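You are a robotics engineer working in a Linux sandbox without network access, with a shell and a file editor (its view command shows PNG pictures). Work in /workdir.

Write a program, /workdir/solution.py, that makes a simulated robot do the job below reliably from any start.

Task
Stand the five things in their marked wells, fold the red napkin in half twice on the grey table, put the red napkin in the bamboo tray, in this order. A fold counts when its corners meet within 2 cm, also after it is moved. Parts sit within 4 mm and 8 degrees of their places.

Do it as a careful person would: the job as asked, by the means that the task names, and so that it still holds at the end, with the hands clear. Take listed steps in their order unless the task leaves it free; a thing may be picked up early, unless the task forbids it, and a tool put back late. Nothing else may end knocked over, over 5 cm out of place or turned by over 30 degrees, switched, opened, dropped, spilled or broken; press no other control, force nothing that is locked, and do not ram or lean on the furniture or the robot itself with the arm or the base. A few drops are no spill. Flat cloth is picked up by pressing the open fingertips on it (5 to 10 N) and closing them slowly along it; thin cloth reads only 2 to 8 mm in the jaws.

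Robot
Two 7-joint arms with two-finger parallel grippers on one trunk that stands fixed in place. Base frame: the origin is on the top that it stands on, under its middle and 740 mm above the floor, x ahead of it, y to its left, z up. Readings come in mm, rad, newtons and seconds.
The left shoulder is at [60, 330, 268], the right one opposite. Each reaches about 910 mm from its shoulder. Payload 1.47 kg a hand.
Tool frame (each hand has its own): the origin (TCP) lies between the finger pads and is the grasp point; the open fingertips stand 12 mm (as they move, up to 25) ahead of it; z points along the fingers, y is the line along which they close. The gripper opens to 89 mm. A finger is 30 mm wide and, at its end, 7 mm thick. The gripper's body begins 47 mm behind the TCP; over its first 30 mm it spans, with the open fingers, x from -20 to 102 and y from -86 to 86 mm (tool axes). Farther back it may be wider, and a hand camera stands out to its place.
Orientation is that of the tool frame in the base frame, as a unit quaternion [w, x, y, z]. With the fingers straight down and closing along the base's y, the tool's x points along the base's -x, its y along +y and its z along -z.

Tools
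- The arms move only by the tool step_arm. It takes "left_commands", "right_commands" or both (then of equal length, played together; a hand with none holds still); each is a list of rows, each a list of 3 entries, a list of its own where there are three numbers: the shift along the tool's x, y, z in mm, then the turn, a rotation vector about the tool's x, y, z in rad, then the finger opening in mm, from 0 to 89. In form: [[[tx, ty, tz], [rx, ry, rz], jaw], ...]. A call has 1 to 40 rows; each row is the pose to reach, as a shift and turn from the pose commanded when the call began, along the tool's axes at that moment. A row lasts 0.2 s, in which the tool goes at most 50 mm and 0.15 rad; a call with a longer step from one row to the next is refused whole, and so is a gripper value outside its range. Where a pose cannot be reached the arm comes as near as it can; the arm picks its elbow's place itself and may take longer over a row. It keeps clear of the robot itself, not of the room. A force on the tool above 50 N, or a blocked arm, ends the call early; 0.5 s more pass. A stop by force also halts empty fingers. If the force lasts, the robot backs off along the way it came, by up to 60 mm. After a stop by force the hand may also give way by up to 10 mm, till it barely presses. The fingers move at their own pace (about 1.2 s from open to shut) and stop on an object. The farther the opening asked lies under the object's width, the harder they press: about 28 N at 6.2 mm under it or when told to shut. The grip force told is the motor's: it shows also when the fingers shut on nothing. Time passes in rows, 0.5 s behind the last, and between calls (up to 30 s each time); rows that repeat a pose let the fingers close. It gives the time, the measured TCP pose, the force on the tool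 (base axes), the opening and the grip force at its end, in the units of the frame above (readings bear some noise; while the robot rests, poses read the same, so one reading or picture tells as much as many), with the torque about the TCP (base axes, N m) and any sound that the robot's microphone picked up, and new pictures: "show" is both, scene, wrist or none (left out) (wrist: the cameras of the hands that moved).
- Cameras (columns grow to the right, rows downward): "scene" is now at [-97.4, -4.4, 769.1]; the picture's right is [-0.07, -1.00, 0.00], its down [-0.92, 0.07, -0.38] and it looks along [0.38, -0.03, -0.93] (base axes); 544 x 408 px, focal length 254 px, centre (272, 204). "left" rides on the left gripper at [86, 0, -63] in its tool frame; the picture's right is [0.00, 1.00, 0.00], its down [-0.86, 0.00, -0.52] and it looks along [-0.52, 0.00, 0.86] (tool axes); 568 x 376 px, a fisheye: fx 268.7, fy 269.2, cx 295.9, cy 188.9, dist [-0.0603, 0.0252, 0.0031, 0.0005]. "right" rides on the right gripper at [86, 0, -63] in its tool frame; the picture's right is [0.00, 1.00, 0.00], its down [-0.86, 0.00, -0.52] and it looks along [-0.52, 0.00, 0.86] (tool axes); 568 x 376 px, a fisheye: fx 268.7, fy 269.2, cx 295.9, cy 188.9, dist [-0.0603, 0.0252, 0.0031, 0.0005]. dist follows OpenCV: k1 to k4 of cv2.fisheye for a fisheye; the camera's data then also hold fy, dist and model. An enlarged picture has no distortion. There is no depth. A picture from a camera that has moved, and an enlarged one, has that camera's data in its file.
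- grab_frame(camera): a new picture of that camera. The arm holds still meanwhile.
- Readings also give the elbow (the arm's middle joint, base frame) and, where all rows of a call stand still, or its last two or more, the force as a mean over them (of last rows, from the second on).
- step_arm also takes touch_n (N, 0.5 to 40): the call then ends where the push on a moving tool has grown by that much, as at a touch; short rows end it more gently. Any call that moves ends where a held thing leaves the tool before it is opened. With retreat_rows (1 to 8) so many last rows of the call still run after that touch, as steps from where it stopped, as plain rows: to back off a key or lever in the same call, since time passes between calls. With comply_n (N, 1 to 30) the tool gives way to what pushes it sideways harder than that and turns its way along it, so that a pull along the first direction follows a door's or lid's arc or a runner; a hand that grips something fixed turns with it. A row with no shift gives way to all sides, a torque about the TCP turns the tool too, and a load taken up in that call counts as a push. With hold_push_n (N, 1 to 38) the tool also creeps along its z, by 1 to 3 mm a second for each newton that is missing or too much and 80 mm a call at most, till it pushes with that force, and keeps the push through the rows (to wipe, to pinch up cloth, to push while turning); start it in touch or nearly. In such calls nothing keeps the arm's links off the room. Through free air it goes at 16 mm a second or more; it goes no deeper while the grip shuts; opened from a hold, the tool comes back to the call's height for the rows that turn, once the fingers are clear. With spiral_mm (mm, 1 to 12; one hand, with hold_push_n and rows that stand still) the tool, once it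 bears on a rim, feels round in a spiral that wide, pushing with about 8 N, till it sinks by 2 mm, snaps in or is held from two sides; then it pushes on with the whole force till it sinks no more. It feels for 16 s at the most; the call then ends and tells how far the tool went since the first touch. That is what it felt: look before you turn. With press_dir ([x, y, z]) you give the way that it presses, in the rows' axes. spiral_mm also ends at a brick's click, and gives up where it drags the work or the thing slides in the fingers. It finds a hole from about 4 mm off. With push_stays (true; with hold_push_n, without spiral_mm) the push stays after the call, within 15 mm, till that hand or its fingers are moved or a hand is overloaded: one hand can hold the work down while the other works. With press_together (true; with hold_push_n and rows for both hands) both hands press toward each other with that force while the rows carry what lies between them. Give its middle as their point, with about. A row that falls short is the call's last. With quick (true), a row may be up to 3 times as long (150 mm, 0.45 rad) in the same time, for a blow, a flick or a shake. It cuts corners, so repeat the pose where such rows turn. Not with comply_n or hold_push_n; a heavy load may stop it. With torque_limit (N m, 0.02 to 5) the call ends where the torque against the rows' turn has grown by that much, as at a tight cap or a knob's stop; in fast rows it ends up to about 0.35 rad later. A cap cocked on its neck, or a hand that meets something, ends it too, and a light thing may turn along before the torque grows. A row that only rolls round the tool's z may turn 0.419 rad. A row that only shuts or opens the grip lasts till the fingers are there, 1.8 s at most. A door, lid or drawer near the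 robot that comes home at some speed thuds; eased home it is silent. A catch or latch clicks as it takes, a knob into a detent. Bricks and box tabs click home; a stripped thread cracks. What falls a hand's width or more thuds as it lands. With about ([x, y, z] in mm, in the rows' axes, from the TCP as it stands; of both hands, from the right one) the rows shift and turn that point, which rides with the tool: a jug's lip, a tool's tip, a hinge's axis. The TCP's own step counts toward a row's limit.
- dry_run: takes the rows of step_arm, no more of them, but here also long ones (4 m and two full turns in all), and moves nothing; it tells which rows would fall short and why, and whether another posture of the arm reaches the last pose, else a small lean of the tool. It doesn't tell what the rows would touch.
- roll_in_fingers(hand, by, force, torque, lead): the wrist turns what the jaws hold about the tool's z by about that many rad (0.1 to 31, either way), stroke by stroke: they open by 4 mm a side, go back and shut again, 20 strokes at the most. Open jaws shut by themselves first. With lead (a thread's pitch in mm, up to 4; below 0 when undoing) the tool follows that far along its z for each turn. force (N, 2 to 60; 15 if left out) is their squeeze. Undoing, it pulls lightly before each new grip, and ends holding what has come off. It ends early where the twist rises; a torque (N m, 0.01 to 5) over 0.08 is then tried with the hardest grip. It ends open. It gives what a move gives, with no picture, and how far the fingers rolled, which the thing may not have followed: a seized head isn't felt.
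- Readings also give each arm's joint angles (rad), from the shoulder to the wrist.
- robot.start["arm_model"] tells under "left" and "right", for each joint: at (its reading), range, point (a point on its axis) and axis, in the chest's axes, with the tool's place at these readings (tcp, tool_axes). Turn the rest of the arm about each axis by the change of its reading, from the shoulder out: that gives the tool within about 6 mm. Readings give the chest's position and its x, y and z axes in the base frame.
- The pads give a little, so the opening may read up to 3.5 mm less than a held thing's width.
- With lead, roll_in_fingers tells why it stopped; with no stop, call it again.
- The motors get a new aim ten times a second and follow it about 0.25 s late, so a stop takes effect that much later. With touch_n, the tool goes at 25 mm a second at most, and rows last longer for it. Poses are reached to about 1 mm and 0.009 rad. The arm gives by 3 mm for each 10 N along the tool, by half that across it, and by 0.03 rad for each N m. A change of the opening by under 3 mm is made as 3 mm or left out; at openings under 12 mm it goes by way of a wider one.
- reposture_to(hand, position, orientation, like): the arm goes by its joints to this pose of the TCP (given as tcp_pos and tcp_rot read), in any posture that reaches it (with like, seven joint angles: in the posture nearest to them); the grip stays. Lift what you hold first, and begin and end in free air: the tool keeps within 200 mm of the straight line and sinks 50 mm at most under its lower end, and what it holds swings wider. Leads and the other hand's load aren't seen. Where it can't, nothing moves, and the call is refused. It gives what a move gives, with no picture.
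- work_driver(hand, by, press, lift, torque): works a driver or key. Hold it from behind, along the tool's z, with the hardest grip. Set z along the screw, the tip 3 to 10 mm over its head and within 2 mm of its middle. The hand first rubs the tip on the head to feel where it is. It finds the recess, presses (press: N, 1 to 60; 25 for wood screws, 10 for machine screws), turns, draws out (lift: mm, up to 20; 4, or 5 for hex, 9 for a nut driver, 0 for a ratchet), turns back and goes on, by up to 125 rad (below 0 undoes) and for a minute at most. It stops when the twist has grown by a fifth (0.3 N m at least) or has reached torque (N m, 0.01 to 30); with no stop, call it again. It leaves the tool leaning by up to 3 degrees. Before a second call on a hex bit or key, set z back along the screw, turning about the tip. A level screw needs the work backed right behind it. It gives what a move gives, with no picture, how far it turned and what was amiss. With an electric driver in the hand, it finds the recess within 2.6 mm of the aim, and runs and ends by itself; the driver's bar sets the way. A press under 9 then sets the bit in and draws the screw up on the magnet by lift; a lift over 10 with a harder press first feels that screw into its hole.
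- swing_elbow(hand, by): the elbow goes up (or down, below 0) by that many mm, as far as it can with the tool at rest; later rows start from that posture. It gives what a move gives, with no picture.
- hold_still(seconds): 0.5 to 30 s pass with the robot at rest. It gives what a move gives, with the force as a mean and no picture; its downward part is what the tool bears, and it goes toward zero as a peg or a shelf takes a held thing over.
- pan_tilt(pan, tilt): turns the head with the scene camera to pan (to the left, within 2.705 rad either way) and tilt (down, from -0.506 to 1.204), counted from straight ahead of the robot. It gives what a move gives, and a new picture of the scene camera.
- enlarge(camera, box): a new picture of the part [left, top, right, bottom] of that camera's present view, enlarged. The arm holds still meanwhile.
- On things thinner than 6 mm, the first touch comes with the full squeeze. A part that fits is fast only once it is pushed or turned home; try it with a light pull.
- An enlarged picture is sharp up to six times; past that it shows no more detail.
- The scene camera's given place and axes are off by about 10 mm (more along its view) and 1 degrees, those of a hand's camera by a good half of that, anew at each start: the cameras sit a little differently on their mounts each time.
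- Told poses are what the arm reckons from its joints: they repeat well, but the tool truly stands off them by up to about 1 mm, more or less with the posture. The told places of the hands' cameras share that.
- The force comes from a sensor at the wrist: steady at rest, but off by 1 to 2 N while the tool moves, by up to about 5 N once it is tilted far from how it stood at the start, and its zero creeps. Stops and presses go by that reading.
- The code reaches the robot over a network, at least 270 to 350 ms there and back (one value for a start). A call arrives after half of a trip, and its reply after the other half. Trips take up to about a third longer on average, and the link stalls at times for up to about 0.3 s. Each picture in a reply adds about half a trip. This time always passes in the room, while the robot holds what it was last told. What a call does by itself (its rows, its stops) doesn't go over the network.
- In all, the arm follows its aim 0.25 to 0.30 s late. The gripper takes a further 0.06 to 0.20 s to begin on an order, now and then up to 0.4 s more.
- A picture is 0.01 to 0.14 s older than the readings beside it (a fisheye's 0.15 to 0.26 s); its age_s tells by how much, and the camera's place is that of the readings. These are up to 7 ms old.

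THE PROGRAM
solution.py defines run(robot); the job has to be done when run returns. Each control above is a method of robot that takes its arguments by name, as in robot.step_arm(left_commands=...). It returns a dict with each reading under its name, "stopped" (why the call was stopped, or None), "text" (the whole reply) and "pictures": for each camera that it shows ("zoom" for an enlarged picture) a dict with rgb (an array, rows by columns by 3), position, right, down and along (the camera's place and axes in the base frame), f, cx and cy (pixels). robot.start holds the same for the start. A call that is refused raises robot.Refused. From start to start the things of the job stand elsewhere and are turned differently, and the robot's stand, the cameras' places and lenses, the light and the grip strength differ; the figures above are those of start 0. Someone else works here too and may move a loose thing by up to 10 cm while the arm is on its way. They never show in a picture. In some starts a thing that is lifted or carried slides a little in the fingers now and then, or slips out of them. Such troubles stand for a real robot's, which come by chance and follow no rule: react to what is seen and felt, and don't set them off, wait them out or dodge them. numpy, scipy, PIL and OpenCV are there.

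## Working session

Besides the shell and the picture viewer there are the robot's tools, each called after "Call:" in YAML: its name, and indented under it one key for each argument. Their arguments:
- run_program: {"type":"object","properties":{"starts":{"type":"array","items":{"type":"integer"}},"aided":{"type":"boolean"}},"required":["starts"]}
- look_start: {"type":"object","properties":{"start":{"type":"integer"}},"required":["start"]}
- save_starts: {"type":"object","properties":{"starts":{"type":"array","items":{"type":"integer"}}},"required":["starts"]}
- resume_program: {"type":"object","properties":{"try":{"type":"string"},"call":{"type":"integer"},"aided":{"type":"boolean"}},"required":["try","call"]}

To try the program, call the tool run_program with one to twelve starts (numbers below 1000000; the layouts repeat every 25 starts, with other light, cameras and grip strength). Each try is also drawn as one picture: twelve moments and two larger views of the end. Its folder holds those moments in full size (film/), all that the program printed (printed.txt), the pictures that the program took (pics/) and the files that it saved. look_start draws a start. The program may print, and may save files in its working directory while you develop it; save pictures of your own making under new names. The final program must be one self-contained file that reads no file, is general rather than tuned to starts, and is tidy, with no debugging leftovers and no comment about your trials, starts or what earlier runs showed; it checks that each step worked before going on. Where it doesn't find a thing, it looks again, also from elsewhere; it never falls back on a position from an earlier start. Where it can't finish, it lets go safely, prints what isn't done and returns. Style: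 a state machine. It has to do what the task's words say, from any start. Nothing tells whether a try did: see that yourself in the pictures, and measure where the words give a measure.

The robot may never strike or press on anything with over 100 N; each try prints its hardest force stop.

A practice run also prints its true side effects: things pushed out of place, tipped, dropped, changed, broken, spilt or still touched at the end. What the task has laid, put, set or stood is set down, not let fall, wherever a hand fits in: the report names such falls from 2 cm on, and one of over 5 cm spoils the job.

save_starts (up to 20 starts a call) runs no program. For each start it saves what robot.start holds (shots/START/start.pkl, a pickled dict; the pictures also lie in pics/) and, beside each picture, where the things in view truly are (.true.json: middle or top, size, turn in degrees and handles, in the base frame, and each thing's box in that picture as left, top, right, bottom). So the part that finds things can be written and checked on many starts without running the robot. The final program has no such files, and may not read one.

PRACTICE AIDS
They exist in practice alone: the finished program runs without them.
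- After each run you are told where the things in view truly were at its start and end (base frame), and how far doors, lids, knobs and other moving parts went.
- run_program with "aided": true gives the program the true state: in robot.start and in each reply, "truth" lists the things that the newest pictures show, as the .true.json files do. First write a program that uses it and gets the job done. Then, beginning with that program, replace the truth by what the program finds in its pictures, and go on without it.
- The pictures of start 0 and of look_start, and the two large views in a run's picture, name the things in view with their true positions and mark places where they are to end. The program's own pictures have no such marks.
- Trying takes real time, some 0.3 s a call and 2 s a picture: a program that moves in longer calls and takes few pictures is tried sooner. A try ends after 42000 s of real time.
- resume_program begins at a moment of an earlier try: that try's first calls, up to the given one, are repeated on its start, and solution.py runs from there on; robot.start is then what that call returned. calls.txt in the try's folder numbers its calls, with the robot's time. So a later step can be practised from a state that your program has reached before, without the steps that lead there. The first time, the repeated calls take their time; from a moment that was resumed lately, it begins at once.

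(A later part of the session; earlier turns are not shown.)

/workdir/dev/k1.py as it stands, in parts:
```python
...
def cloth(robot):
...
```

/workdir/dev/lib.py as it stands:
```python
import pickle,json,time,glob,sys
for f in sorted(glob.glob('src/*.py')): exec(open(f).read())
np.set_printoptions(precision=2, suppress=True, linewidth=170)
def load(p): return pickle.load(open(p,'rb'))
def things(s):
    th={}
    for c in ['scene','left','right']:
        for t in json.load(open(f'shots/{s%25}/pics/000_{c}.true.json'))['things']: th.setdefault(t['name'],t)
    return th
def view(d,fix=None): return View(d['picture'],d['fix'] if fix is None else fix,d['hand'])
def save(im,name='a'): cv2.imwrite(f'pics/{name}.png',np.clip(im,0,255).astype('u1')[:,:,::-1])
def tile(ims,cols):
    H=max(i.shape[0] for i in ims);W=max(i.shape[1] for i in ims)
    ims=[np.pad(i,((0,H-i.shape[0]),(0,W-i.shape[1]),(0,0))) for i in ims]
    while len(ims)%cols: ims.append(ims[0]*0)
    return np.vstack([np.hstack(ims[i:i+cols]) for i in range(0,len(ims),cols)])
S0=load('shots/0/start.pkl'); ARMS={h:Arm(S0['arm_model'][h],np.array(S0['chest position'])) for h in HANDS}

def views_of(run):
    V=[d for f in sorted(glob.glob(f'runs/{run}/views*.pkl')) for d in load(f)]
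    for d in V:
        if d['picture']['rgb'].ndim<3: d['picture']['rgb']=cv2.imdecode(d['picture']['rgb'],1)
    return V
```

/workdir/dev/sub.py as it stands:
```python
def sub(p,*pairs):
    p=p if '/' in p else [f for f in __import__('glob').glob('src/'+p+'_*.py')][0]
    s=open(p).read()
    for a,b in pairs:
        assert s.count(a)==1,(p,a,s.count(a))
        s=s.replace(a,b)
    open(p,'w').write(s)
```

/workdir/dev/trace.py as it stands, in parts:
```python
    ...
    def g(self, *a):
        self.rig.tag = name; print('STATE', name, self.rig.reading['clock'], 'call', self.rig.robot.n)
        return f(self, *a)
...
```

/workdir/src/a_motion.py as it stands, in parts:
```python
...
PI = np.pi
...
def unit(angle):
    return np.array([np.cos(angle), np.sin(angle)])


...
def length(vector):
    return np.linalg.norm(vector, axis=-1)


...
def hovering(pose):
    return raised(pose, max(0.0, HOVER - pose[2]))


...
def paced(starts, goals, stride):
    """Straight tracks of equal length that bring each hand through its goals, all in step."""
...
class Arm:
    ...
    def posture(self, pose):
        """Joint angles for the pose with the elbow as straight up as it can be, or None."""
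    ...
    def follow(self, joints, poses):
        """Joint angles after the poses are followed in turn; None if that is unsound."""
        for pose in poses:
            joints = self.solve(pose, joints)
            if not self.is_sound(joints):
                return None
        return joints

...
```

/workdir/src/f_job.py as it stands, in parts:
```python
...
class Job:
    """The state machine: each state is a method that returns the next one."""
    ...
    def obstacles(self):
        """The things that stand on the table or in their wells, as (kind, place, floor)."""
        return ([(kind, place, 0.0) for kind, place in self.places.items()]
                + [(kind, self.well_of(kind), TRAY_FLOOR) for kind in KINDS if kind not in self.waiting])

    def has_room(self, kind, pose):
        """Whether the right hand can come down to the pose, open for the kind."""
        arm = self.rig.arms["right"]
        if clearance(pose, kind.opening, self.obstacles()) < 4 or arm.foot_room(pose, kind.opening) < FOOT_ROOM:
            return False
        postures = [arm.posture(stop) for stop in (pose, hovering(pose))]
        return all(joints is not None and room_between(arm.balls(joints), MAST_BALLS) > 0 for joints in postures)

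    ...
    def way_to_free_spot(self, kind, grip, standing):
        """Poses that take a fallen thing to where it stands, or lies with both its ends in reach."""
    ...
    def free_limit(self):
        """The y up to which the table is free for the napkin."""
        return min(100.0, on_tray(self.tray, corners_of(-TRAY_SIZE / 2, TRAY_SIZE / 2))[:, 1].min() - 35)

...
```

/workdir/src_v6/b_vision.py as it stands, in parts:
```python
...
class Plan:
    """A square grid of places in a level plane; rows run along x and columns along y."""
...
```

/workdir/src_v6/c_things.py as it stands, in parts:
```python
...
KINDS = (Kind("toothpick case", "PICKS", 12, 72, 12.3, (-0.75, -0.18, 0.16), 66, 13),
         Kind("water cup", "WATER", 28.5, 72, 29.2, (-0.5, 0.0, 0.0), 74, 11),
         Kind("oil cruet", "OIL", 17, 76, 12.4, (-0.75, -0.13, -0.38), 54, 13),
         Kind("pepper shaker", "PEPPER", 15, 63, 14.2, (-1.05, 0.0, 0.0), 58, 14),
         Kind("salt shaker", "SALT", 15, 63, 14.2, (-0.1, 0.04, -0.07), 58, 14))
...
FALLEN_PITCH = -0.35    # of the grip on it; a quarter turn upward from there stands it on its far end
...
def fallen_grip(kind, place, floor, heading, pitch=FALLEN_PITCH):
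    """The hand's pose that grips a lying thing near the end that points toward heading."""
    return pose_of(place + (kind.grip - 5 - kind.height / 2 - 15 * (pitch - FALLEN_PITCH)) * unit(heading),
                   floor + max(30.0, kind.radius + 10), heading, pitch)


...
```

View /workdir/pics/a.png

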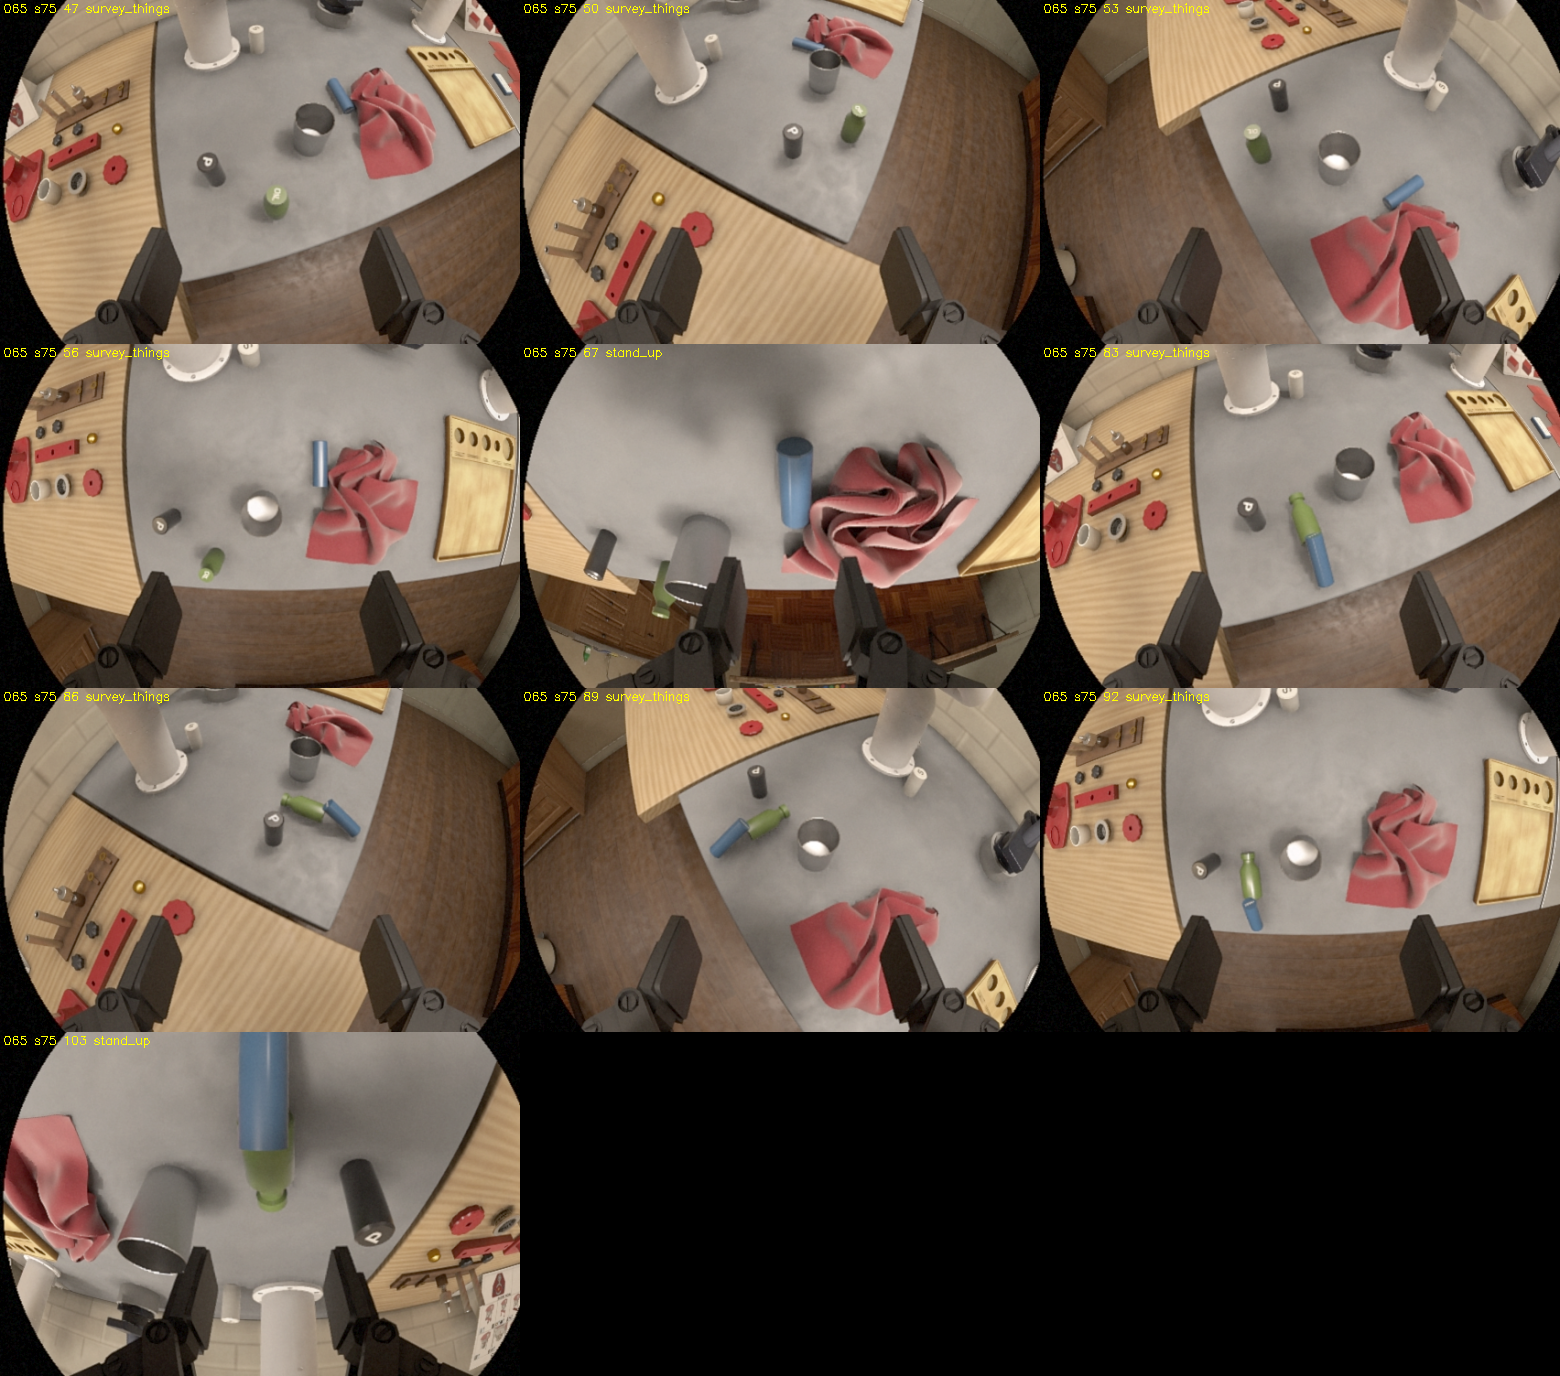

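```bash
cd /workdir && cat src/a_motion.py
```

```text
from collections import Counter
from dataclasses import dataclass, replace
from functools import lru_cache
from itertools import combinations, islice, permutations, product

import cv2
import numpy as np
from scipy.optimize import least_squares
from scipy.spatial.transform import Rotation

PI = np.pi
HANDS = ("left", "right")
UP = np.array([0.0, 0.0, 1.0])

# Lengths are in mm and angles in rad, in the base frame. A hand's pose is the array
# [x, y, z, heading, pitch, roll]: heading is the way its camera side faces. A positive pitch
# swings the fingers from straight down toward that way, a positive roll to the left of it.

WALL_X = -115.0         # no part of an arm's axis goes farther back than this
FOOT_ROOM = 74.0        # the hand stays this far from the axis of an arm's foot
FINGERTIP = 23.5        # nearly shut fingertips stand this far ahead of the TCP
GIVE = 0.3              # of an arm along its tool, for each newton
HOVER = 170.0           # at this height a hand is clear of all that stands on the table
LEFT_PARK = np.array([0, -0.1, -0.8, 2.0, 0, 1.3, -2.0])    # joint angles, clear of the tray


class Trouble(Exception):
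    """A step did not work out."""


# ---------------------------------------------------------------- geometry

def unit(angle):
    return np.array([np.cos(angle), np.sin(angle)])


def angle_of(vector):
    return float(np.arctan2(vector[1], vector[0]))


def wrap(angle):
    return (angle + PI) % (2 * PI) - PI


def length(vector):
    return np.linalg.norm(vector, axis=-1)


def turned(points, angle):
    """Plane points turned about the origin."""
    c, s = np.cos(angle), np.sin(angle)
    return np.asarray(points) @ np.array([[c, s], [-s, c]])


def at_height(points, z):
    points = np.asarray(points, float)
    return np.concatenate([points, np.zeros(points.shape[:-1] + (1,)) + z], axis=-1)


def ring(count):
    return unit(np.arange(count) * 2 * PI / count).T


def matrix_of(rotvec):
    return cv2.Rodrigues(np.asarray(rotvec, float))[0]


def rotvec_of(matrix):
    return Rotation.from_matrix(matrix).as_rotvec()


def pose_of(xy, z, heading, pitch=0.0, roll=0.0):
    return np.array([xy[0], xy[1], z, heading, pitch, roll], float)


def axes_of(pose):
    """The tool's axes as the columns of a matrix."""
    (c, s), (cp, sp), (cr, sr) = unit(pose[3:]).T
    pitched = np.array([[cp * c, s, sp * c], [cp * s, -c, sp * s], [sp, 0.0, -cp]])
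    return pitched @ [[1, 0, 0], [0, cr, -sr], [0, sr, cr]]


def raised(pose, by):
    return pose + [0, 0, by, 0, 0, 0]


def hovering(pose):
    return raised(pose, max(0.0, HOVER - pose[2]))


def shifted(pose, by):
    return pose + [by[0], by[1], 0, 0, 0, 0]


def steps_between(start, goal, stride, turn=0.14):
    """Poses from after start up to goal, at most stride and turn apart."""
    change = goal - start
    count = int(np.ceil(max(length(change[:3]) / stride, length(change[3:]) / turn, 1)))
    return [start + change * (i + 1) / count for i in range(count)]


def finger_length(opening):
    """How far the fingertips stand ahead of the TCP."""
    return FINGERTIP - 11.5 * (opening / 89) ** 2.6


@lru_cache
def hand_points(opening):
    """Points all over the fingers, knuckles, camera and the body's near end, in the tool frame."""
    half = opening / 2
    parts = [((-15, 15), (half, half + 8), (6, FINGERTIP)),
             ((-15, 15), (half, half + 13), (-20, 5)),
             ((-15, 15), (half, half + 20), (-33, -20)),
             ((-15, 15), (half, half + 32), (-47, -34)),
             ((-20, 20), (0, max(half + 42, 60)), (-77, -47)),
             ((30, 102), (0, 22), (-85, -45)),
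             ((-42, 42), (0, 55), (-140, -80))]
    points = []
    for part in parts:
        lines = [np.linspace(a, b, int(np.ceil((b - a) / 11)) + 1) for a, b in part]
        points.append(np.stack(np.meshgrid(*lines), -1).reshape(-1, 3))
    points = np.vstack(points)
    return np.vstack([points, points * [1, -1, 1]])


def paced(starts, goals, stride):
    """Straight tracks of equal length that bring each hand through its goals, all in step."""
    tracks = {hand: [starts[hand]] for hand in goals}
    for stage in zip(*goals.values()):
        count = max(len(steps_between(track[-1], goal, stride)) for track, goal in zip(tracks.values(), stage))
        for track, goal in zip(tracks.values(), stage):
            track += list(np.linspace(track[-1], goal, count + 1)[1:])
    return {hand: track[1:] for hand, track in tracks.items()}


# ---------------------------------------------------------------- arms

HAND_BALLS = np.array([[0, 0, 0, 25], [0, 28, -55, 32], [0, -28, -55, 32], [70, 0, -65, 36],
                       [0, 0, -110, 48], [0, 0, -180, 48], [0, 0, -240, 32]])   # middle and radius, in the tool frame
MAST_BALLS = np.array([[-15, 0, z, 50] for z in (30, 100, 170)])    # the same for the head's mast


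def room_between(one, other):
    """The least room between two sets of balls."""
    return (length(one[:, None, :3] - other[:, :3]) - one[:, 3:] - other[:, 3]).min()


class Arm:
    """Kinematics of one arm, to foresee where its joints and its elbow will go."""

    def __init__(self, model, chest):
        self.zero = np.array(model["at"])
        self.low, self.high = np.array(model["range"]).T
        self.points = np.array(model["point"]) + chest
        self.axes = np.array(model["axis"]) / length(model["axis"])[:, None]
        self.tcp = np.array(model["tcp"]) + chest
        self.tool = np.array(model["tool_axes"]).T
        self.foot = self.points[0, :2]

    def forward(self, joints):
        """The TCP, the tool's axes, and a point and the direction of each joint's axis."""
        turn, shift = np.eye(3), np.zeros(3)
        points, axes = np.empty((7, 3)), np.empty((7, 3))
        for i in range(7):
            points[i], axes[i] = turn @ self.points[i] + shift, turn @ self.axes[i]
            step = matrix_of(axes[i] * (joints[i] - self.zero[i]))
            turn, shift = step @ turn, step @ (shift - points[i]) + points[i]
        return turn @ self.tcp + shift, turn @ self.tool, points, axes

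    def solve(self, pose, joints, free=np.ones(7), rounds=10):
        """Joint angles for the pose by least change of the free joints, or None."""
        want, usable = axes_of(pose), free
        for _ in range(rounds):
            tcp, tool, points, axes = self.forward(joints)
            error = np.r_[(pose[:3] - tcp) / 300, cv2.Rodrigues(want @ tool.T)[0].ravel()]
            if np.abs(error).max() < 2e-3:
                return joints
            jacobian = np.vstack([np.cross(axes, tcp - points).T / 300, axes.T]) * usable
            change = jacobian.T @ np.linalg.solve(jacobian @ jacobian.T + 1e-4 * np.eye(6), error)
            wanted = joints + change / max(1.0, 2 * np.abs(change).max())
            joints = np.clip(wanted, self.low + 0.05, self.high - 0.05)
            usable = usable * (joints == wanted)
        return None

    def is_sound(self, joints):
        """Whether there is such a posture and its elbow is off the wall."""
        return joints is not None and self.forward(joints)[2][2:5, 0].min() > WALL_X

    def posture(self, pose):
        """Joint angles for the pose with the elbow as straight up as it can be, or None."""
        wrist = pose[:3] - 247 * axes_of(pose)[:, 2]
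        bearing, side = angle_of(wrist[:2] - self.foot), np.sign(self.axes[0, 2])
        seed = np.array([side * bearing, 0, 0, 2.0, 0, 1.1, side * wrap(bearing - pose[3])])
        joints = self.solve(pose, seed, np.array([1, 1, 0, 1, 1, 1, 1]), 30)
        joints = self.solve(pose, seed, rounds=30) if joints is None else joints
        return joints if self.is_sound(joints) else None

    def follow(self, joints, poses):
        """Joint angles after the poses are followed in turn; None if that is unsound."""
        for pose in poses:
            joints = self.solve(pose, joints)
            if not self.is_sound(joints):
                return None
        return joints

    def meets_wall(self, joints, poses):
        """Whether following the poses would swing the elbow back toward the wall."""
        limit = min(WALL_X - 20, self.forward(joints)[2][2:5, 0].min() - 5)
        for pose in poses:
            joints = self.solve(pose, joints)
            if joints is None or self.forward(joints)[2][2:5, 0].min() < limit:
                return joints is not None
        return False

    def foot_room(self, pose, opening):
        """How near the hand comes to the axis of its own arm's foot."""
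        return length((hand_points(opening) @ axes_of(pose).T + pose[:3])[:, :2] - self.foot).min()

    def balls(self, joints):
        """Balls that fill the arm and its hand, as rows of middle and radius."""
        tcp, tool, points, _ = self.forward(joints)
        links = [np.linspace(points[a], points[b], 6) for a, b in ((1, 3), (3, 5))]
        column = np.linspace(at_height(self.foot, 0), points[1], 5)
        return np.vstack([np.c_[np.vstack([column, *links]), np.full(17, 48)],
                          np.c_[HAND_BALLS[:, :3] @ tool.T + tcp, HAND_BALLS[:, 3]]])

    def elbow_lean(self, joints):
        """How far the elbow stands beside the upright plane through shoulder and wrist."""
        points = self.forward(joints)[2][:, :2] - self.foot
        return abs(turned(points[3], -angle_of(points[4]))[1])


class Rig:
    """The robot's controls in terms of poses in the base frame."""

    def __init__(self, robot):
        self.robot = robot
        self.reading = robot.start
        chest = np.array(robot.start["chest position"])
        self.arms = {hand: Arm(robot.start["arm_model"][hand], chest) for hand in HANDS}
        self.jaw = {hand: min(89.0, self.gap(hand)) for hand in HANDS}
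        self.aim = {hand: self.measured(hand) for hand in HANDS}
        self.fix = {camera: np.zeros(6) for camera in HANDS + ("scene",)}

    def gap(self, hand):
        return float(self.reading[hand + "_finger_gap"])

    def force(self, hand):
        return np.array(self.reading[hand + "_force"], float)

    def joints(self, hand):
        return np.array(self.reading[hand + "_joint angles"], float)

    def measured(self, hand):
        w, x, y, z = self.reading[hand + "_tcp_rot"]
        return (np.array(self.reading[hand + "_tcp_pos"], float),
                Rotation.from_quat([x, y, z, w]).as_matrix())

    def pose(self, hand):
        """The pose last commanded."""
        place, axes = self.aim[hand]
        return np.r_[place, angle_of(axes[:, 0]), np.arcsin(axes[2, 0]), np.arctan2(-axes[2, 1], -axes[2, 2])]

    def rows(self, hand, poses, jaws):
        place, axes = self.aim[hand]
        return [[(axes.T @ (pose[:3] - place)).tolist(),
                 rotvec_of(axes.T @ axes_of(pose)).tolist(), float(jaw)]
                for pose, jaw in zip(poses, jaws)]

    def play(self, tracks, jaws=None, **options):
        """Plays a list of poses for each hand, together. Returns why it stopped, or None.

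        jaws gives a hand one opening, or one for each pose.
        """
        if any(self.arms[hand].meets_wall(self.joints(hand), poses) for hand, poses in tracks.items()):
            return "an elbow would meet the wall"
        count = max(len(poses) for poses in tracks.values())
        jaws = {hand: np.zeros(count) + (jaws or {}).get(hand, self.jaw[hand]) for hand in tracks}
        first = 0
        while first < count:
            last = min(count, first + 40)
            while max(abs(poses[last - 1][3] - poses[first][3]) for poses in tracks.values()) > 2.7:
                last -= 1
            commands = {hand + "_commands": self.rows(hand, poses[first:last], jaws[hand][first:last])
                        for hand, poses in tracks.items()}
            self.reading = self.robot.step_arm(**commands, **options)
            stopped = self.reading["stopped"]
            for hand, poses in tracks.items():
                self.jaw[hand] = float(jaws[hand][last - 1])
                self.aim[hand] = poses[last - 1][:3].copy(), axes_of(poses[last - 1])
                if "hold_push_n" in options and not stopped:
                    self.aim[hand][0][2] = self.measured(hand)[0][2] - GIVE * self.force(hand)[2]
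                elif stopped or self.lag(hand) > 6:
                    self.aim[hand] = self.measured(hand)
            if stopped:
                return stopped
            first = last
        return None

    def lag(self, hand):
        return float(length(self.measured(hand)[0] - self.aim[hand][0]))

    def lines(self, goals, stride=45.0):
        """Tracks in straight lines through each hand's goals, turning the short way to the first."""
        starts = {hand: self.pose(hand) for hand in goals}
        for hand, start in starts.items():
            start[3] = goals[hand][0][3] + wrap(start[3] - goals[hand][0][3])
        return paced(starts, goals, stride)

    def move(self, goals, stride=45.0, jaw=None):
        """Moves the hands in straight lines through their goals, and checks that they arrive."""
        stopped = self.play(self.lines(goals, stride), None if jaw is None else dict.fromkeys(goals, jaw))
        if stopped or any(length(self.measured(hand)[0] - poses[-1][:3]) > 6 for hand, poses in goals.items()):
            raise Trouble(stopped or "a hand fell short of its goal")

    def feel(self, goals, stride, force):
        """Moves the hands slowly toward their goals. Returns whether they met something."""
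        return bool(self.play(self.lines(goals, stride), touch_n=force))

    def set_jaws(self, hands, opening):
        self.play({hand: [self.pose(hand)] for hand in hands}, dict.fromkeys(hands, opening))

    def reaches(self, goals):
        """Whether the robot itself finds each hand's goals in reach, taken in turn."""
        commands = {hand + "_commands": self.rows(hand, poses, [self.jaw[hand]] * len(poses))
                    for hand, poses in goals.items()}
        return "short" not in self.robot.dry_run(**commands)["text"]

    def can_follow(self, hand, goals):
        """Whether an arm can take its hand through the goals from its present posture, and stay sound."""
        poses = self.lines({hand: goals})[hand]
        return self.arms[hand].follow(self.joints(hand), poses) is not None and self.reaches({hand: goals})

    def room_along(self, goals, obstacles):
        """The least room between the arms while the hands go through their goals.

        It is below zero where an arm cannot follow, or meets the robot or a ball given as an obstacle.
        """
        tracks = paced({hand: poses[0] for hand, poses in goals.items()}, goals, 70)
        joints = {hand: self.arms[hand].posture(poses[0]) for hand, poses in goals.items()}
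        room = np.inf
        for stage in zip(*tracks.values()):
            for hand, pose in zip(tracks, stage):
                if joints[hand] is not None:
                    joints[hand] = self.arms[hand].follow(joints[hand], [pose])
                if joints[hand] is None or self.arms[hand].foot_room(pose, 44) < FOOT_ROOM:
                    return -np.inf
            arms = [self.arms[hand].balls(joints[hand]) for hand in joints]
            room = min([room] + [room_between(*pair) for pair in combinations(arms, 2)])
            if room < 0 or room_between(np.vstack(arms), np.vstack([obstacles, MAST_BALLS])) < 0:
                return -np.inf
        return room

    def repose(self, hand, joints):
        """Brings an arm into a posture by its joints, through free air."""
        if self.pose(hand)[2] < HOVER / 2:
            self.move({hand: [hovering(self.pose(hand))]}, 25)
        place, axes = self.arms[hand].forward(joints)[:2]
        x, y, z, w = Rotation.from_matrix(axes).as_quat()
        try:
            self.reading = self.robot.reposture_to(hand=hand, position=place.tolist(),
                                                   orientation=[w, x, y, z], like=joints.tolist())
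        except self.robot.Refused as refusal:
            raise Trouble(f"the {hand} arm cannot change its posture: {refusal}")
        self.aim[hand] = place, axes
        if self.reading["stopped"] or self.lag(hand) > 6:
            self.aim[hand] = self.measured(hand)
            raise Trouble(f"the {hand} arm did not arrive")

    def park_left(self):
        """Takes the left arm out of the way; where no way is found, from a little farther to the left."""
        for attempts_left in (3, 2, 1, 0) if np.abs(self.joints("left") - LEFT_PARK).max() > 0.3 else ():
            try:
                return self.repose("left", LEFT_PARK)
            except Trouble:
                if not attempts_left:
                    raise
                self.play(self.lines({"left": [self.pose("left") + (15, 90, 40, 0, 0, 0)]}))

    def route(self, hand, goal):
        """A straight way to the goal that keeps the arm sound and its elbow up, or None."""
        arm, poses = self.arms[hand], self.lines({hand: [goal]})[hand]
        joints = arm.follow(self.joints(hand), poses)
        return poses if joints is not None and arm.elbow_lean(joints) < 90 else None

    def travel(self, hand, goal, jaw=None):
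        """Takes an empty hand to a pose in free air: straight if it can, else by its joints."""
        poses = self.route(hand, goal)
        if poses is None or self.play({hand: poses}, None if jaw is None else {hand: jaw}) \
                or length(self.measured(hand)[0] - goal[:3]) > 6:
            joints = self.arms[hand].posture(goal)
            if joints is None:
                raise Trouble(f"the {hand} hand cannot reach its goal")
            self.repose(hand, joints)
            if jaw is not None and abs(jaw - self.gap(hand)) > 2:
                self.set_jaws([hand], jaw)

    def look(self, camera, around=None):
        """A new picture at rest: the whole view, or enlarged so that it just holds the points."""
        self.reading = self.robot.hold_still(seconds=0.5)
        if around is None:
            picture = self.robot.grab_frame(camera=camera)["pictures"][camera]
        else:
            whole = self.foreseen(camera)
            pixels = whole.project(np.asarray(around, float))
            size = np.array(whole.rgb.shape[1::-1])
            box = np.r_[np.clip(pixels.min(0), 0, size - 20), np.clip(pixels.max(0) + 1, 20, size)]
            picture = self.robot.enlarge(camera=camera, box=[int(v) for v in box])["pictures"]["zoom"]
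        return View(picture, self.fix[camera], self.hand_of(camera))

    def hand_of(self, camera):
        return (*self.measured(camera), self.gap(camera)) if camera in HANDS else None

    def foreseen(self, camera):
        """The camera's view from where it is now, with the picture taken at the start."""
        picture = dict(self.robot.start["pictures"][camera])
        if camera in HANDS:
            place, axes = self.measured(camera)
            picture["position"] = place + axes @ CAMERA_PLACE
            picture["right"], picture["down"], picture["along"] = CAMERA_AXES @ axes.T
        return View(picture, self.fix[camera])
```

```bash
cd /workdir && cat dev/t70.py | head -30; sed -n 1,30p runs/065_start78/log.txt | cut -c1-170
```

```text
# offline: room for the halving and the other courses on an ideal napkin
exec(open('dev/lib.py').read())
class Fake:
    start=S0; Refused=RuntimeError
for ty in (320,270,220):
    job=Job(Fake()); job.front=500.6; job.tray=np.array([300.5,ty,0.]); lim=job.free_limit()
    o=evenly(corners_of(np.array([163.,lim-332]),np.array([495.,lim])),2.0); o=o if area_of(o)>0 else o[::-1]
    tips=tips_of(o,(o,o)); seated=np.c_[at_height(on_tray(job.tray,WELLS),52),WELL_RADII+10]
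    print('tray',ty,'limit',lim)
    for ends in middle_lines(o,tips)[:4]:
        W=job.safe_ways(halvings(ends,lim)); print('  half',ends.round().tolist(),len(W),[round(job.rig.room_along(goals_of(*w.stages()),seated)) for w in W[:3]])
        if W: print('     end',{h:p.round(2).tolist() for h,p in W[0].laying(W[0].widest)[-1].items()})
    for doubt,f,s in smooth_sides(o,tips):
        print('  side',((f.place+s.place)/2).round(),[(round(p.course.way,1),[round(job.rig.room_along(goals_of(*w.stages()),seated)) for w in job.safe_ways([p])[:2]]) for p in side_spreadings(f,s,job.front,lim)])
STATE locate_tray 0.0 call 0
STATE measure_wells 6.2 call 4
STATE survey_things 25.3 call 13
STATE pick 42.9 call 22
   top PICKS 0.0 [7.58 2.96]
STATE carry 55.2 call 29
STATE place 60.8 call 30
   top PICKS 95.0 [1.7  0.55]
   feel True [([194.3, 346.4, 90.1], 23.1, [-0.1, 0.1, 0.1])]
   feel True [([196.1, 346.6, 90.1], 23.1, [0.1, 0.0, -0.2])]
   feel True [([195.3, 347.5, 89.8], 22.8, [0.1, -0.2, -0.3])]
   feel True [([192.9, 348.0, 89.9], 22.9, [-0.1, 0.1, 0.0])]
   feel True [([191.8, 346.5, 90.2], 23.2, [0.0, 0.0, 0.1])]
   feel True [([192.7, 344.2, 90.0], 23.0, [-0.2, 0.0, 0.3])]
   feel True [([196.0, 344.6, 90.0], 23.0, [-0.4, 0.1, -0.1])]
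   feel True [([197.9, 346.0, 89.7], 22.7, [-0.3, 0.0, 0.3])]
   feel True [([197.4, 348.5, 90.1], 23.1, [-0.2, 0.0, 0.2])]
   feel True [([195.6, 350.1, 90.0], 23.0, [0.0, -0.2, 0.4])]
   feel True [([192.5, 350.4, 90.3], 23.3, [0.4, 0.0, 0.3])]
   feel True [([190.6, 348.5, 90.0], 23.0, [0.1, -0.4, 0.5])]
   feel True [([190.2, 346.7, 90.0], 23.0, [0.0, -0.2, 0.3])]
   feel True [([191.7, 343.4, 89.7], 22.7, [-0.1, -0.3, 0.0])]
   feel True [([192.3, 342.3, 89.8], 22.8, [0.1, -0.1, 0.1])]
   feel True [([195.7, 341.9, 89.6], 22.6, [-0.1, -0.4, 0.3])]
   feel True [([197.4, 343.5, 89.9], 22.9, [-0.4, -0.4, 0.6])]
Trouble: the toothpick case does not go into its well
STATE recover 135.2 call 84
   feel True [([174.4, -186.2, 84.8], 26.8, [-0.1, -0.7, 0.7])]
STATE locate_tray 148.4 call 91
STATE measure_wells 152.2 call 94
```

```bash
cd /workdir && python3 - <<'EOF'
import sys; sys.path.insert(0,'dev')
from sub import sub
sub('f',('''        """Places on the bare table, each with a heading for the hand, the roomiest first."""
        rated = []
        for spot in Plan((280, -380), (441, -219), 40.0).places.reshape(-1, 2):
            room = min([length(self.cloth - spot).min(initial=200) - 30]
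                       + [length(place - spot) - other.radius - 40 for other, place, _ in self.obstacles()])
            for heading in np.arange(12) * PI / 6:
''','''        """Places on the bare table, each with a heading for the hand, the roomiest first."""
        rated = []
        for spot in Plan((200, -380), (441, self.free_limit() - 40), 40.0).places.reshape(-1, 2):
            room = min([length(self.cloth - spot).min(initial=200) - 30]
                       + [length(place - spot) - other.radius - 40 for other, place, _ in self.obstacles()])
            for heading in np.arange(12) * PI / 6 if room > 8 else ():
'''))
EOF
cat > dev/t74.py <<'EOF'
# offline: is there a grip and a free spot for a fallen thing
exec(open('dev/lib.py').read())
from multiprocessing import Pool
class Fake:
    start=S0; Refused=RuntimeError
def one(s):
    rng=np.random.default_rng(s); th=things(s); job=Job(Fake()); ty=th['taste tray']['top'][1] if 'taste tray' in th else 270
    job.tray=np.array([300.5,ty,0.]); job.wells={k.label:i for i,k in zip((3,4,2,1,0),KINDS)}
    P={k:np.array(th[k.name]['middle'][:2],float) for k in KINDS if k.name in th}
    if len(P)<5: return []
    n=th['red napkin']; mid=np.array(n['middle'][:2]); job.cloth=mid+Plan((-110,-110),(111,111),10.).places.reshape(-1,2); job.cloth=job.cloth[length(job.cloth-mid)<115]
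    out=[]
    for i in (0,0,1,2):
        kind=KINDS[i]; job.waiting=list(KINDS[i:]); job.places={k:P[k] for k in KINDS[i+1:]}
        for _ in range(50):
            place=P[kind]+rng.normal(0,45,2); turn=rng.uniform(0,PI)
            ends=[place+t*unit(turn) for t in (-25,0,25)]
            if all(length(e-p)>k.radius+kind.radius+2 for e in ends for k,p in job.places.items()) and 120<place[0]<470 and place[1]>-430: break
        grips=[(p,h) for p in (FALLEN_PITCH,0.1,0.5) for h in (turn,turn+PI) if job.has_room(kind,fallen_grip(kind,place,0,h,p))]
        res=[]
        for standing in (True,False):
            if not grips: res.append(None); continue
            grip=fallen_grip(kind,place,0,grips[0][1],grips[0][0]); arm=job.rig.arms['right']; j=arm.posture(hovering(grip))
            job.rig.can_follow=lambda hand,way: arm.follow(j,paced({'right':grip},{'right':way},45)['right']) is not None
            t=time.time()
            try: w=job.way_to_free_spot(kind,grip,standing); res.append((w[-1][:2].round().tolist(),round(time.time()-t,1)))
            except Trouble: res.append('NONE')
        out.append((s,kind.label,place.round(),len([g for g in grips if g[0]==FALLEN_PITCH]),len(grips),res))
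    return out
with Pool(8) as p: R=sum(p.map(one,range(25)),[])
print(len(R),'no grip',sum(r[4]==0 for r in R),'no stand',sum(r[5][0]=='NONE' for r in R),'no lie',sum(r[5][1]=='NONE' for r in R),'one end only',sum(r[3]==1 for r in R),'zero',sum(r[3]==0 for r in R))
for r in R:
    if r[4]==0 or 'NONE' in r[5]: print(r)
EOF
nproc; time python3 dev/t74.py
```

```text
2multiprocessing.pool.RemoteTraceback: 
"""
Traceback (most recent call last):
  File "/workdir/dev/t74.py", line 9, in one
    P={k:np.array(th[k.name]['middle'][:2],float) for k in KINDS if k.name in th}
                  ~~~~~~~~~~^^^^^^^^^^
KeyError: 'middle'
"""

The above exception was the direct cause of the following exception:

Traceback (most recent call last):
  File "/workdir/dev/t74.py", line 30, in <module>
    with Pool(8) as p: R=sum(p.map(one,range(25)),[])
                             ~~~~~^^^^^^^^^^^^^^^
KeyError: 'middle'

real	0m0.531s
user	0m0.581s
sys	0m0.116s
```

```bash
cd /workdir && python3 -c "
exec(open('dev/lib.py').read())
th=things(0); print(th['salt shaker'],th['red napkin'],th['taste tray'])"
```

```text
{'name': 'salt shaker', 'centre': [89.0, -233.0, 32.0], 'size': [30.0, 30.0, 63.0], 'yaw': -155.0, 'tilt': 0, 'foot_top_z': [0.0, 63.0], 'box': [332, 220, 347, 235]} {'name': 'red napkin', 'centre': [321.0, -45.0, 18.0], 'corners': [[440.0, 3.0, 11.0], [289.0, 75.0, 1.0], [240.0, -80.0, 1.0], [430.0, -140.0, 3.0]], 'top_z': 53.0, 'own_corners': [[302.0, -93.0, 1.0], [224.0, -34.0, 17.0], [289.0, 75.0, 1.0], [430.0, -140.0, 3.0]], 'lies_open': 0.32, 'box': [236, 137, 296, 193]} {'name': 'taste tray', 'top': [341.0, 270.0, 5.0], 'size': [246.0, 208.0], 'yaw': 90.0}
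```

```bash
cd /workdir && sed -i "s/\['middle'\]/['centre']/g; s/Pool(8)/Pool(2)/" dev/t74.py && time python3 dev/t74.py
```

```text
100 no grip 20 no stand 5 no lie 3 one end only 52 zero 33
(0, 'PICKS', array([ 231., -196.]), 0, 2, ['NONE', 'NONE'])
(0, 'OIL', array([ 373., -327.]), 0, 0, [None, None])
(1, 'PICKS', array([ 244., -281.]), 0, 0, [None, None])
(2, 'PICKS', array([ 274., -348.]), 0, 0, [None, None])
(2, 'PICKS', array([ 155., -243.]), 0, 0, [None, None])
(2, 'OIL', array([ 174., -252.]), 0, 0, [None, None])
(3, 'PICKS', array([ 256., -294.]), 0, 0, [None, None])
(3, 'WATER', array([ 157., -354.]), 0, 0, [None, None])
(5, 'OIL', array([ 271., -159.]), 2, 6, ['NONE', 'NONE'])
(6, 'PICKS', array([ 402., -291.]), 0, 0, [None, None])
(8, 'PICKS', array([ 228., -291.]), 0, 0, [None, None])
(8, 'OIL', array([ 351., -285.]), 0, 0, [None, None])
(9, 'OIL', array([ 219., -323.]), 0, 0, [None, None])
(10, 'PICKS', array([ 154., -240.]), 0, 0, [None, None])
(11, 'WATER', array([ 129., -316.]), 0, 0, [None, None])
(13, 'PICKS', array([ 191., -369.]), 0, 0, [None, None])
(16, 'PICKS', array([ 178., -350.]), 0, 0, [None, None])
(17, 'PICKS', array([ 447., -405.]), 0, 0, [None, None])
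(18, 'WATER', array([ 195., -378.]), 1, 1, ['NONE', 'NONE'])
(20, 'PICKS', array([ 180., -313.]), 0, 0, [None, None])
(20, 'PICKS', array([ 210., -348.]), 0, 0, [None, None])
(20, 'WATER', array([ 257., -331.]), 1, 2, ['NONE', ([309.0, -284.0], 0.2)])
(21, 'PICKS', array([ 357., -285.]), 0, 0, [None, None])
(22, 'PICKS', array([ 143., -407.]), 0, 0, [None, None])
(24, 'WATER', array([ 229., -383.]), 1, 2, ['NONE', ([296.0, -351.0], 0.1)])
real	0m24.556s
user	0m45.738s
sys	0m0.091s
```

```bash
cd /workdir && cat > dev/t75.py <<'EOF'
exec(open('dev/lib.py').read())
class Fake:
    start=S0; Refused=RuntimeError
job=Job(Fake()); job.tray=np.array([300.5,270,0.]); job.waiting=list(KINDS); job.places={}
print(job.rig.arms['right'].foot)
for kind in KINDS[:2]:
  print(kind.label)
  for x in range(60,301,30):
    print(f'{x:4}',' '.join(''.join(str(min(9,sum(job.has_room(kind,fallen_grip(kind,np.array([x,y],float),0,h,p)) for p in PS for h in (t,t+PI)))) for t in np.arange(4)*PI/4) for y in range(-440,-119,40) for PS in [eval(sys.argv[1])]))
EOF
python3 dev/t75.py "(FALLEN_PITCH,0.1,0.5)"; python3 dev/t75.py "(FALLEN_PITCH,0.1,0.5,-0.7,0.85)"
```

```text
[  59.9 -329.9]
PICKS
  60 0111 0010 0000 0000 0000 0011 0111 4222 6401
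  90 0111 0000 0000 0000 0000 0010 0112 4222 6531
 120 0111 0010 0000 0000 0000 0110 0112 2222 6644
 150 0121 0011 0000 0000 0000 0110 1222 3223 5644
 180 2222 0021 0010 0000 0010 0120 2222 4344 6546
 210 3222 2022 0000 0000 0220 2220 2222 4443 6546
 240 4222 2022 2002 2201 2220 3222 3222 6446 6446
 270 4422 2223 2223 2202 2322 4324 3336 6446 6556
 300 4644 3222 3222 2232 3222 3224 4446 6456 6466
WATER
  60 0111 0010 0000 0000 0000 0011 0111 4221 6401
  90 0111 0010 0000 0000 0000 0110 0111 3221 6531
 120 0111 0011 0000 0000 0000 0110 0111 2222 6534
 150 0111 0011 0000 0000 0010 0110 1122 3323 6545
 180 1222 0011 0000 0000 0110 0120 2222 4334 6546
 210 2222 1022 0011 0000 1120 2221 2222 4444 6546
 240 3222 2022 2012 2201 2220 2222 3222 5446 6556
 270 4422 2322 2222 2202 2222 4224 5336 6446 6456
 300 4644 4322 2222 2232 4222 3224 4446 6456 6466
[  59.9 -329.9]
PICKS
  60 0222 0020 0000 0000 0000 0122 2313 8422 9601
  90 1222 0001 0000 0000 0000 0120 2332 8442 9751
 120 2332 1021 0000 0000 0100 1221 2233 6442 9864
 150 2342 1022 1001 1100 1110 2331 3344 7443 9865
 180 4644 2243 2222 2212 2232 2344 4345 8568 9668
 210 5644 4444 2242 2242 2463 4444 4446 7667 9669
 240 6644 4444 4244 4443 4464 5446 5446 9669 9669
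 270 6844 4665 4565 4444 4566 6548 5559 9669 9879
 300 6986 5664 5664 4475 5466 5468 6679 9689 9699
WATER
  60 0222 0020 0000 0000 0000 0122 0221 8421 9601
  90 1222 0021 0000 0000 0000 0220 1331 7441 9751
 120 1222 1022 0001 1000 0100 1220 2232 6442 9754
 150 2233 1022 1001 1100 1120 1320 3244 7543 9766
 180 3544 2133 1111 1111 2321 2342 4345 8557 9769
 210 4644 3444 2233 2222 3342 4445 4446 6668 9669
 240 5644 4444 4254 4443 4464 4446 5446 8669 9779
 270 6844 4764 4664 4444 4466 6448 7559 8669 9679
 300 6986 6764 4664 4475 6466 5468 6679 9689 9699
```

```bash
cd /workdir && python3 dev/t75.py "(FALLEN_PITCH,0.1,0.5,0.85)" | head -11; python3 dev/t75.py "(FALLEN_PITCH,0.1,0.5,0.85,1.05)" | head -11
```

```text
[  59.9 -329.9]
PICKS
  60 0111 0010 0000 0000 0000 0011 0212 6322 8501
  90 0111 0000 0000 0000 0000 0010 1222 6332 8641
 120 1221 0010 0000 0000 0000 0110 1122 4332 8754
 150 1231 0011 0000 0000 0000 1220 2233 5333 7755
 180 3433 1132 1111 1101 1121 1232 3234 6456 8557
 210 4433 3233 1121 1121 1341 3332 3334 6555 8558
 240 5433 3233 3123 3322 3342 4334 4334 8558 8558
 270 5633 3444 3444 3323 3444 5436 4448 7558 8768
 300 5865 4443 4443 3354 4344 4346 5568 8578 8588
[  59.9 -329.9]
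PICKS
  60 0121 0010 0000 0000 0000 0011 0313 7422 9601
  90 0121 0000 0000 0000 0000 0010 2332 8442 9751
 120 2332 0010 0000 0000 0000 0110 2232 6442 9865
 150 2441 0012 0000 0000 0000 2330 3344 7344 9866
 180 4644 2243 2222 2202 2232 2344 4345 7467 9668
 210 5654 4454 2242 1242 2463 4444 4446 7667 9669
 240 6654 4454 4344 4443 4464 5456 5446 9669 9669
 270 6854 4665 4565 4444 4566 6558 5569 8669 9879
 300 6986 5664 5664 4475 5466 5468 6689 9689 9699
```

```bash
cd /workdir && cat > dev/t76.py <<'EOF'
import glob,re,sys,numpy as np
L2=lambda v:np.linalg.norm(v,axis=-1)
T=lambda l:np.array(eval(l[l.index('[['):l.index(']]')+2]),float)
for f in sorted(sum([glob.glob(f'runs/{r}*/log.txt') for r in sys.argv[1:]],[])):
    L=open(f).read().split('\n'); out=''; st=''
    for i,l in enumerate(L):
        if l.startswith('STATE') and 'survey' not in l: st=l.split()[1]
        if l.startswith('   square'): sq=T(l)
        if l.startswith('   pinch half'):
            d=[sq[2]-sq[0],sq[3]-sq[1]]; P=eval(l[14:]); u=np.array(P['left'][0])-P['right'][0]; u/=L2(u); n=np.array([u[1],-u[0]])
            a=max(d,key=lambda v:abs(v@(n-u))); b=min(d,key=lambda v:abs(v@(n-u)))
            out=f'pred {(L2(a)-L2(b))/2**.5:5.1f}'; first=True
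        if l.startswith('   TRUE') and out:
            c=T(l)
            if st=='fold_once' and first:
                first=False; h=c[np.argsort(c[:,0])]; out+=f' | tail {(h[1]-h[0]).astype(int)} head {(h[3]-h[2]).astype(int)}'
            elif st in('fold_again','turn_round','stow','check_tray'): out+=f' {st[:4]} {L2(c[:,None]-c).max():.0f}'
        if l.startswith('   SNAP') and ('scooped' in l or 'down' in l) and st=='fold_again': out+=' g'+l.split('[')[-1].split(',')[0]
    if out: print(f[5:17].replace('_start',' ').strip('/l'),out)
EOF
python3 dev/t76.py 062 064 065; python3 dev/t73.py 065 | wc -l
```

```text
062 47 pred   3.0 | tail [4 4 0] head [ 6 -1  0] g1.9 g1.9 fold 12
062 48 pred  -2.0 | tail [ 2 -2  0] head [ 2 -1  0] g1.9 g1.9 fold 12
062 49 pred   6.9 | tail [27 -1 10] head [31 29  4]
062 51 pred  -2.6 | tail [ 7 -3 -1] head [ 9 -4 -4] g2.0 g2.0 fold 13
062 52 pred  -2.5 | tail [ 7 -1 -1] head [ 4 -5 -1] g2.5 g2.5 fold 10
062 54 pred  -8.2 | tail [ 6 -2  0] head [ 9 -1  1] g1.9 g1.9 fold 11
062 55 pred   4.0 | tail [10  0  3] head [5 1 5] g2.3 g2.3 fold 9
062 56 pred   7.0 | tail [16  6  0] head [4 3 0] g2.0 g2.4 fold 12
062 58 pred  -5.5 | tail [ 7 -6  0] head [ 13   1 -11] g2.8 g2.4 fold 13 turn 12 chec 12
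064 59 pred   4.0 | tail [25  2  0] head [5 1 2]
064 60 pred   6.7 | tail [12  5  2] head [6 3 0] g3.2 g2.3 fold 14 turn 15
064 61 pred   6.0 | tail [ 11 -14  -1] head [ 2  0 -6]
064 62 pred  -2.0 | tail [ 1  0 -4] head [1 1 0] g2.4 g2.7 fold 11 turn 11 chec 11
064 63 pred  -3.1 | tail [ 1  1 -7] head [ 7  1 -7] g2.4 g2.7 fold 18 turn 17 stow 18 stow 19 stow 22 chec 24
064 64 pred   0.4 | tail [10  5 10] head [17 23  1] g3.2 g2.9 fold 32 turn 32 chec 33
064 65 pred   5.5 | tail [13 10 -2] head [  8  -3 -15]
064 67 pred   5.2 | tail [ 6 -1  5] head [10  2  0] g1.9 g1.9 fold 15 turn 14 chec 13
064 68 pred  10.5 | tail [7 5 1] head [3 5 1] g2.4 g1.9 fold 10 turn 9 chec 9
064 69 pred  -0.8 | tail [5 1 0] head [29  6  6] g3.2 g2.7 fold 29 turn 28 chec 26
064 70 pred   5.5 | tail [5 6 1] head [10  0  1] g1.9 g1.9 fold 14 turn 16 chec 15
065 71 pred  -3.5 | tail [ 21 -18   0] head [2 4 1] g2.0 g2.0 fold 319
065 72 pred  -3.5 | tail [5 0 0] head [2 5 2] g1.9 g2.4 fold 11 turn 10 chec 10
065 73 pred   4.0 | tail [2 1 1] head [ 3 -3  3] g2.7 g2.4 fold 12 turn 14 chec 16
065 74 pred -12.0 | tail [ 3  1 -3] head [12 -1 -8] g2.4 g2.9 fold 13 turn 13 chec 15
065 76 pred  -7.0 | tail [ 6 -4 -1] head [12 -1  0] g2.8 g2.8 fold 27 turn 28 chec 13
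065 77 pred   2.5 | tail [5 6 0] head [11  0  0] g2.0 g2.0 fold 16 turn 17 stow 23 stow 21 stow 33 chec 80 chec 80 chec 80
065 78 pred  -4.5 | tail [ 3 -1 -3] head [ 4 -2  0] g2.5 g2.5 fold 14 turn 13 stow 15 stow 22
065 79 pred   3.0 | tail [ 1 -1  1] head [10  2  0] g3.2 g1.9 fold 12 turn 12 chec 12
065 80 pred  -1.2 | tail [2 2 0] head [4 4 3] g1.9 g2.5 fold 17 turn 16 chec 16
065 81 pred   2.0 | tail [8 8 0] head [11  1  0] g1.9 g1.9 fold 18 turn 22 chec 25
065 82 pred   5.0 | tail [8 5 3] head [0 0 1] g2.0 g2.0 fold 322 g2.0 g2.0 fold 6 turn 5 stow 16 stow 17 chec 104 chec 104 chec 104
16
```

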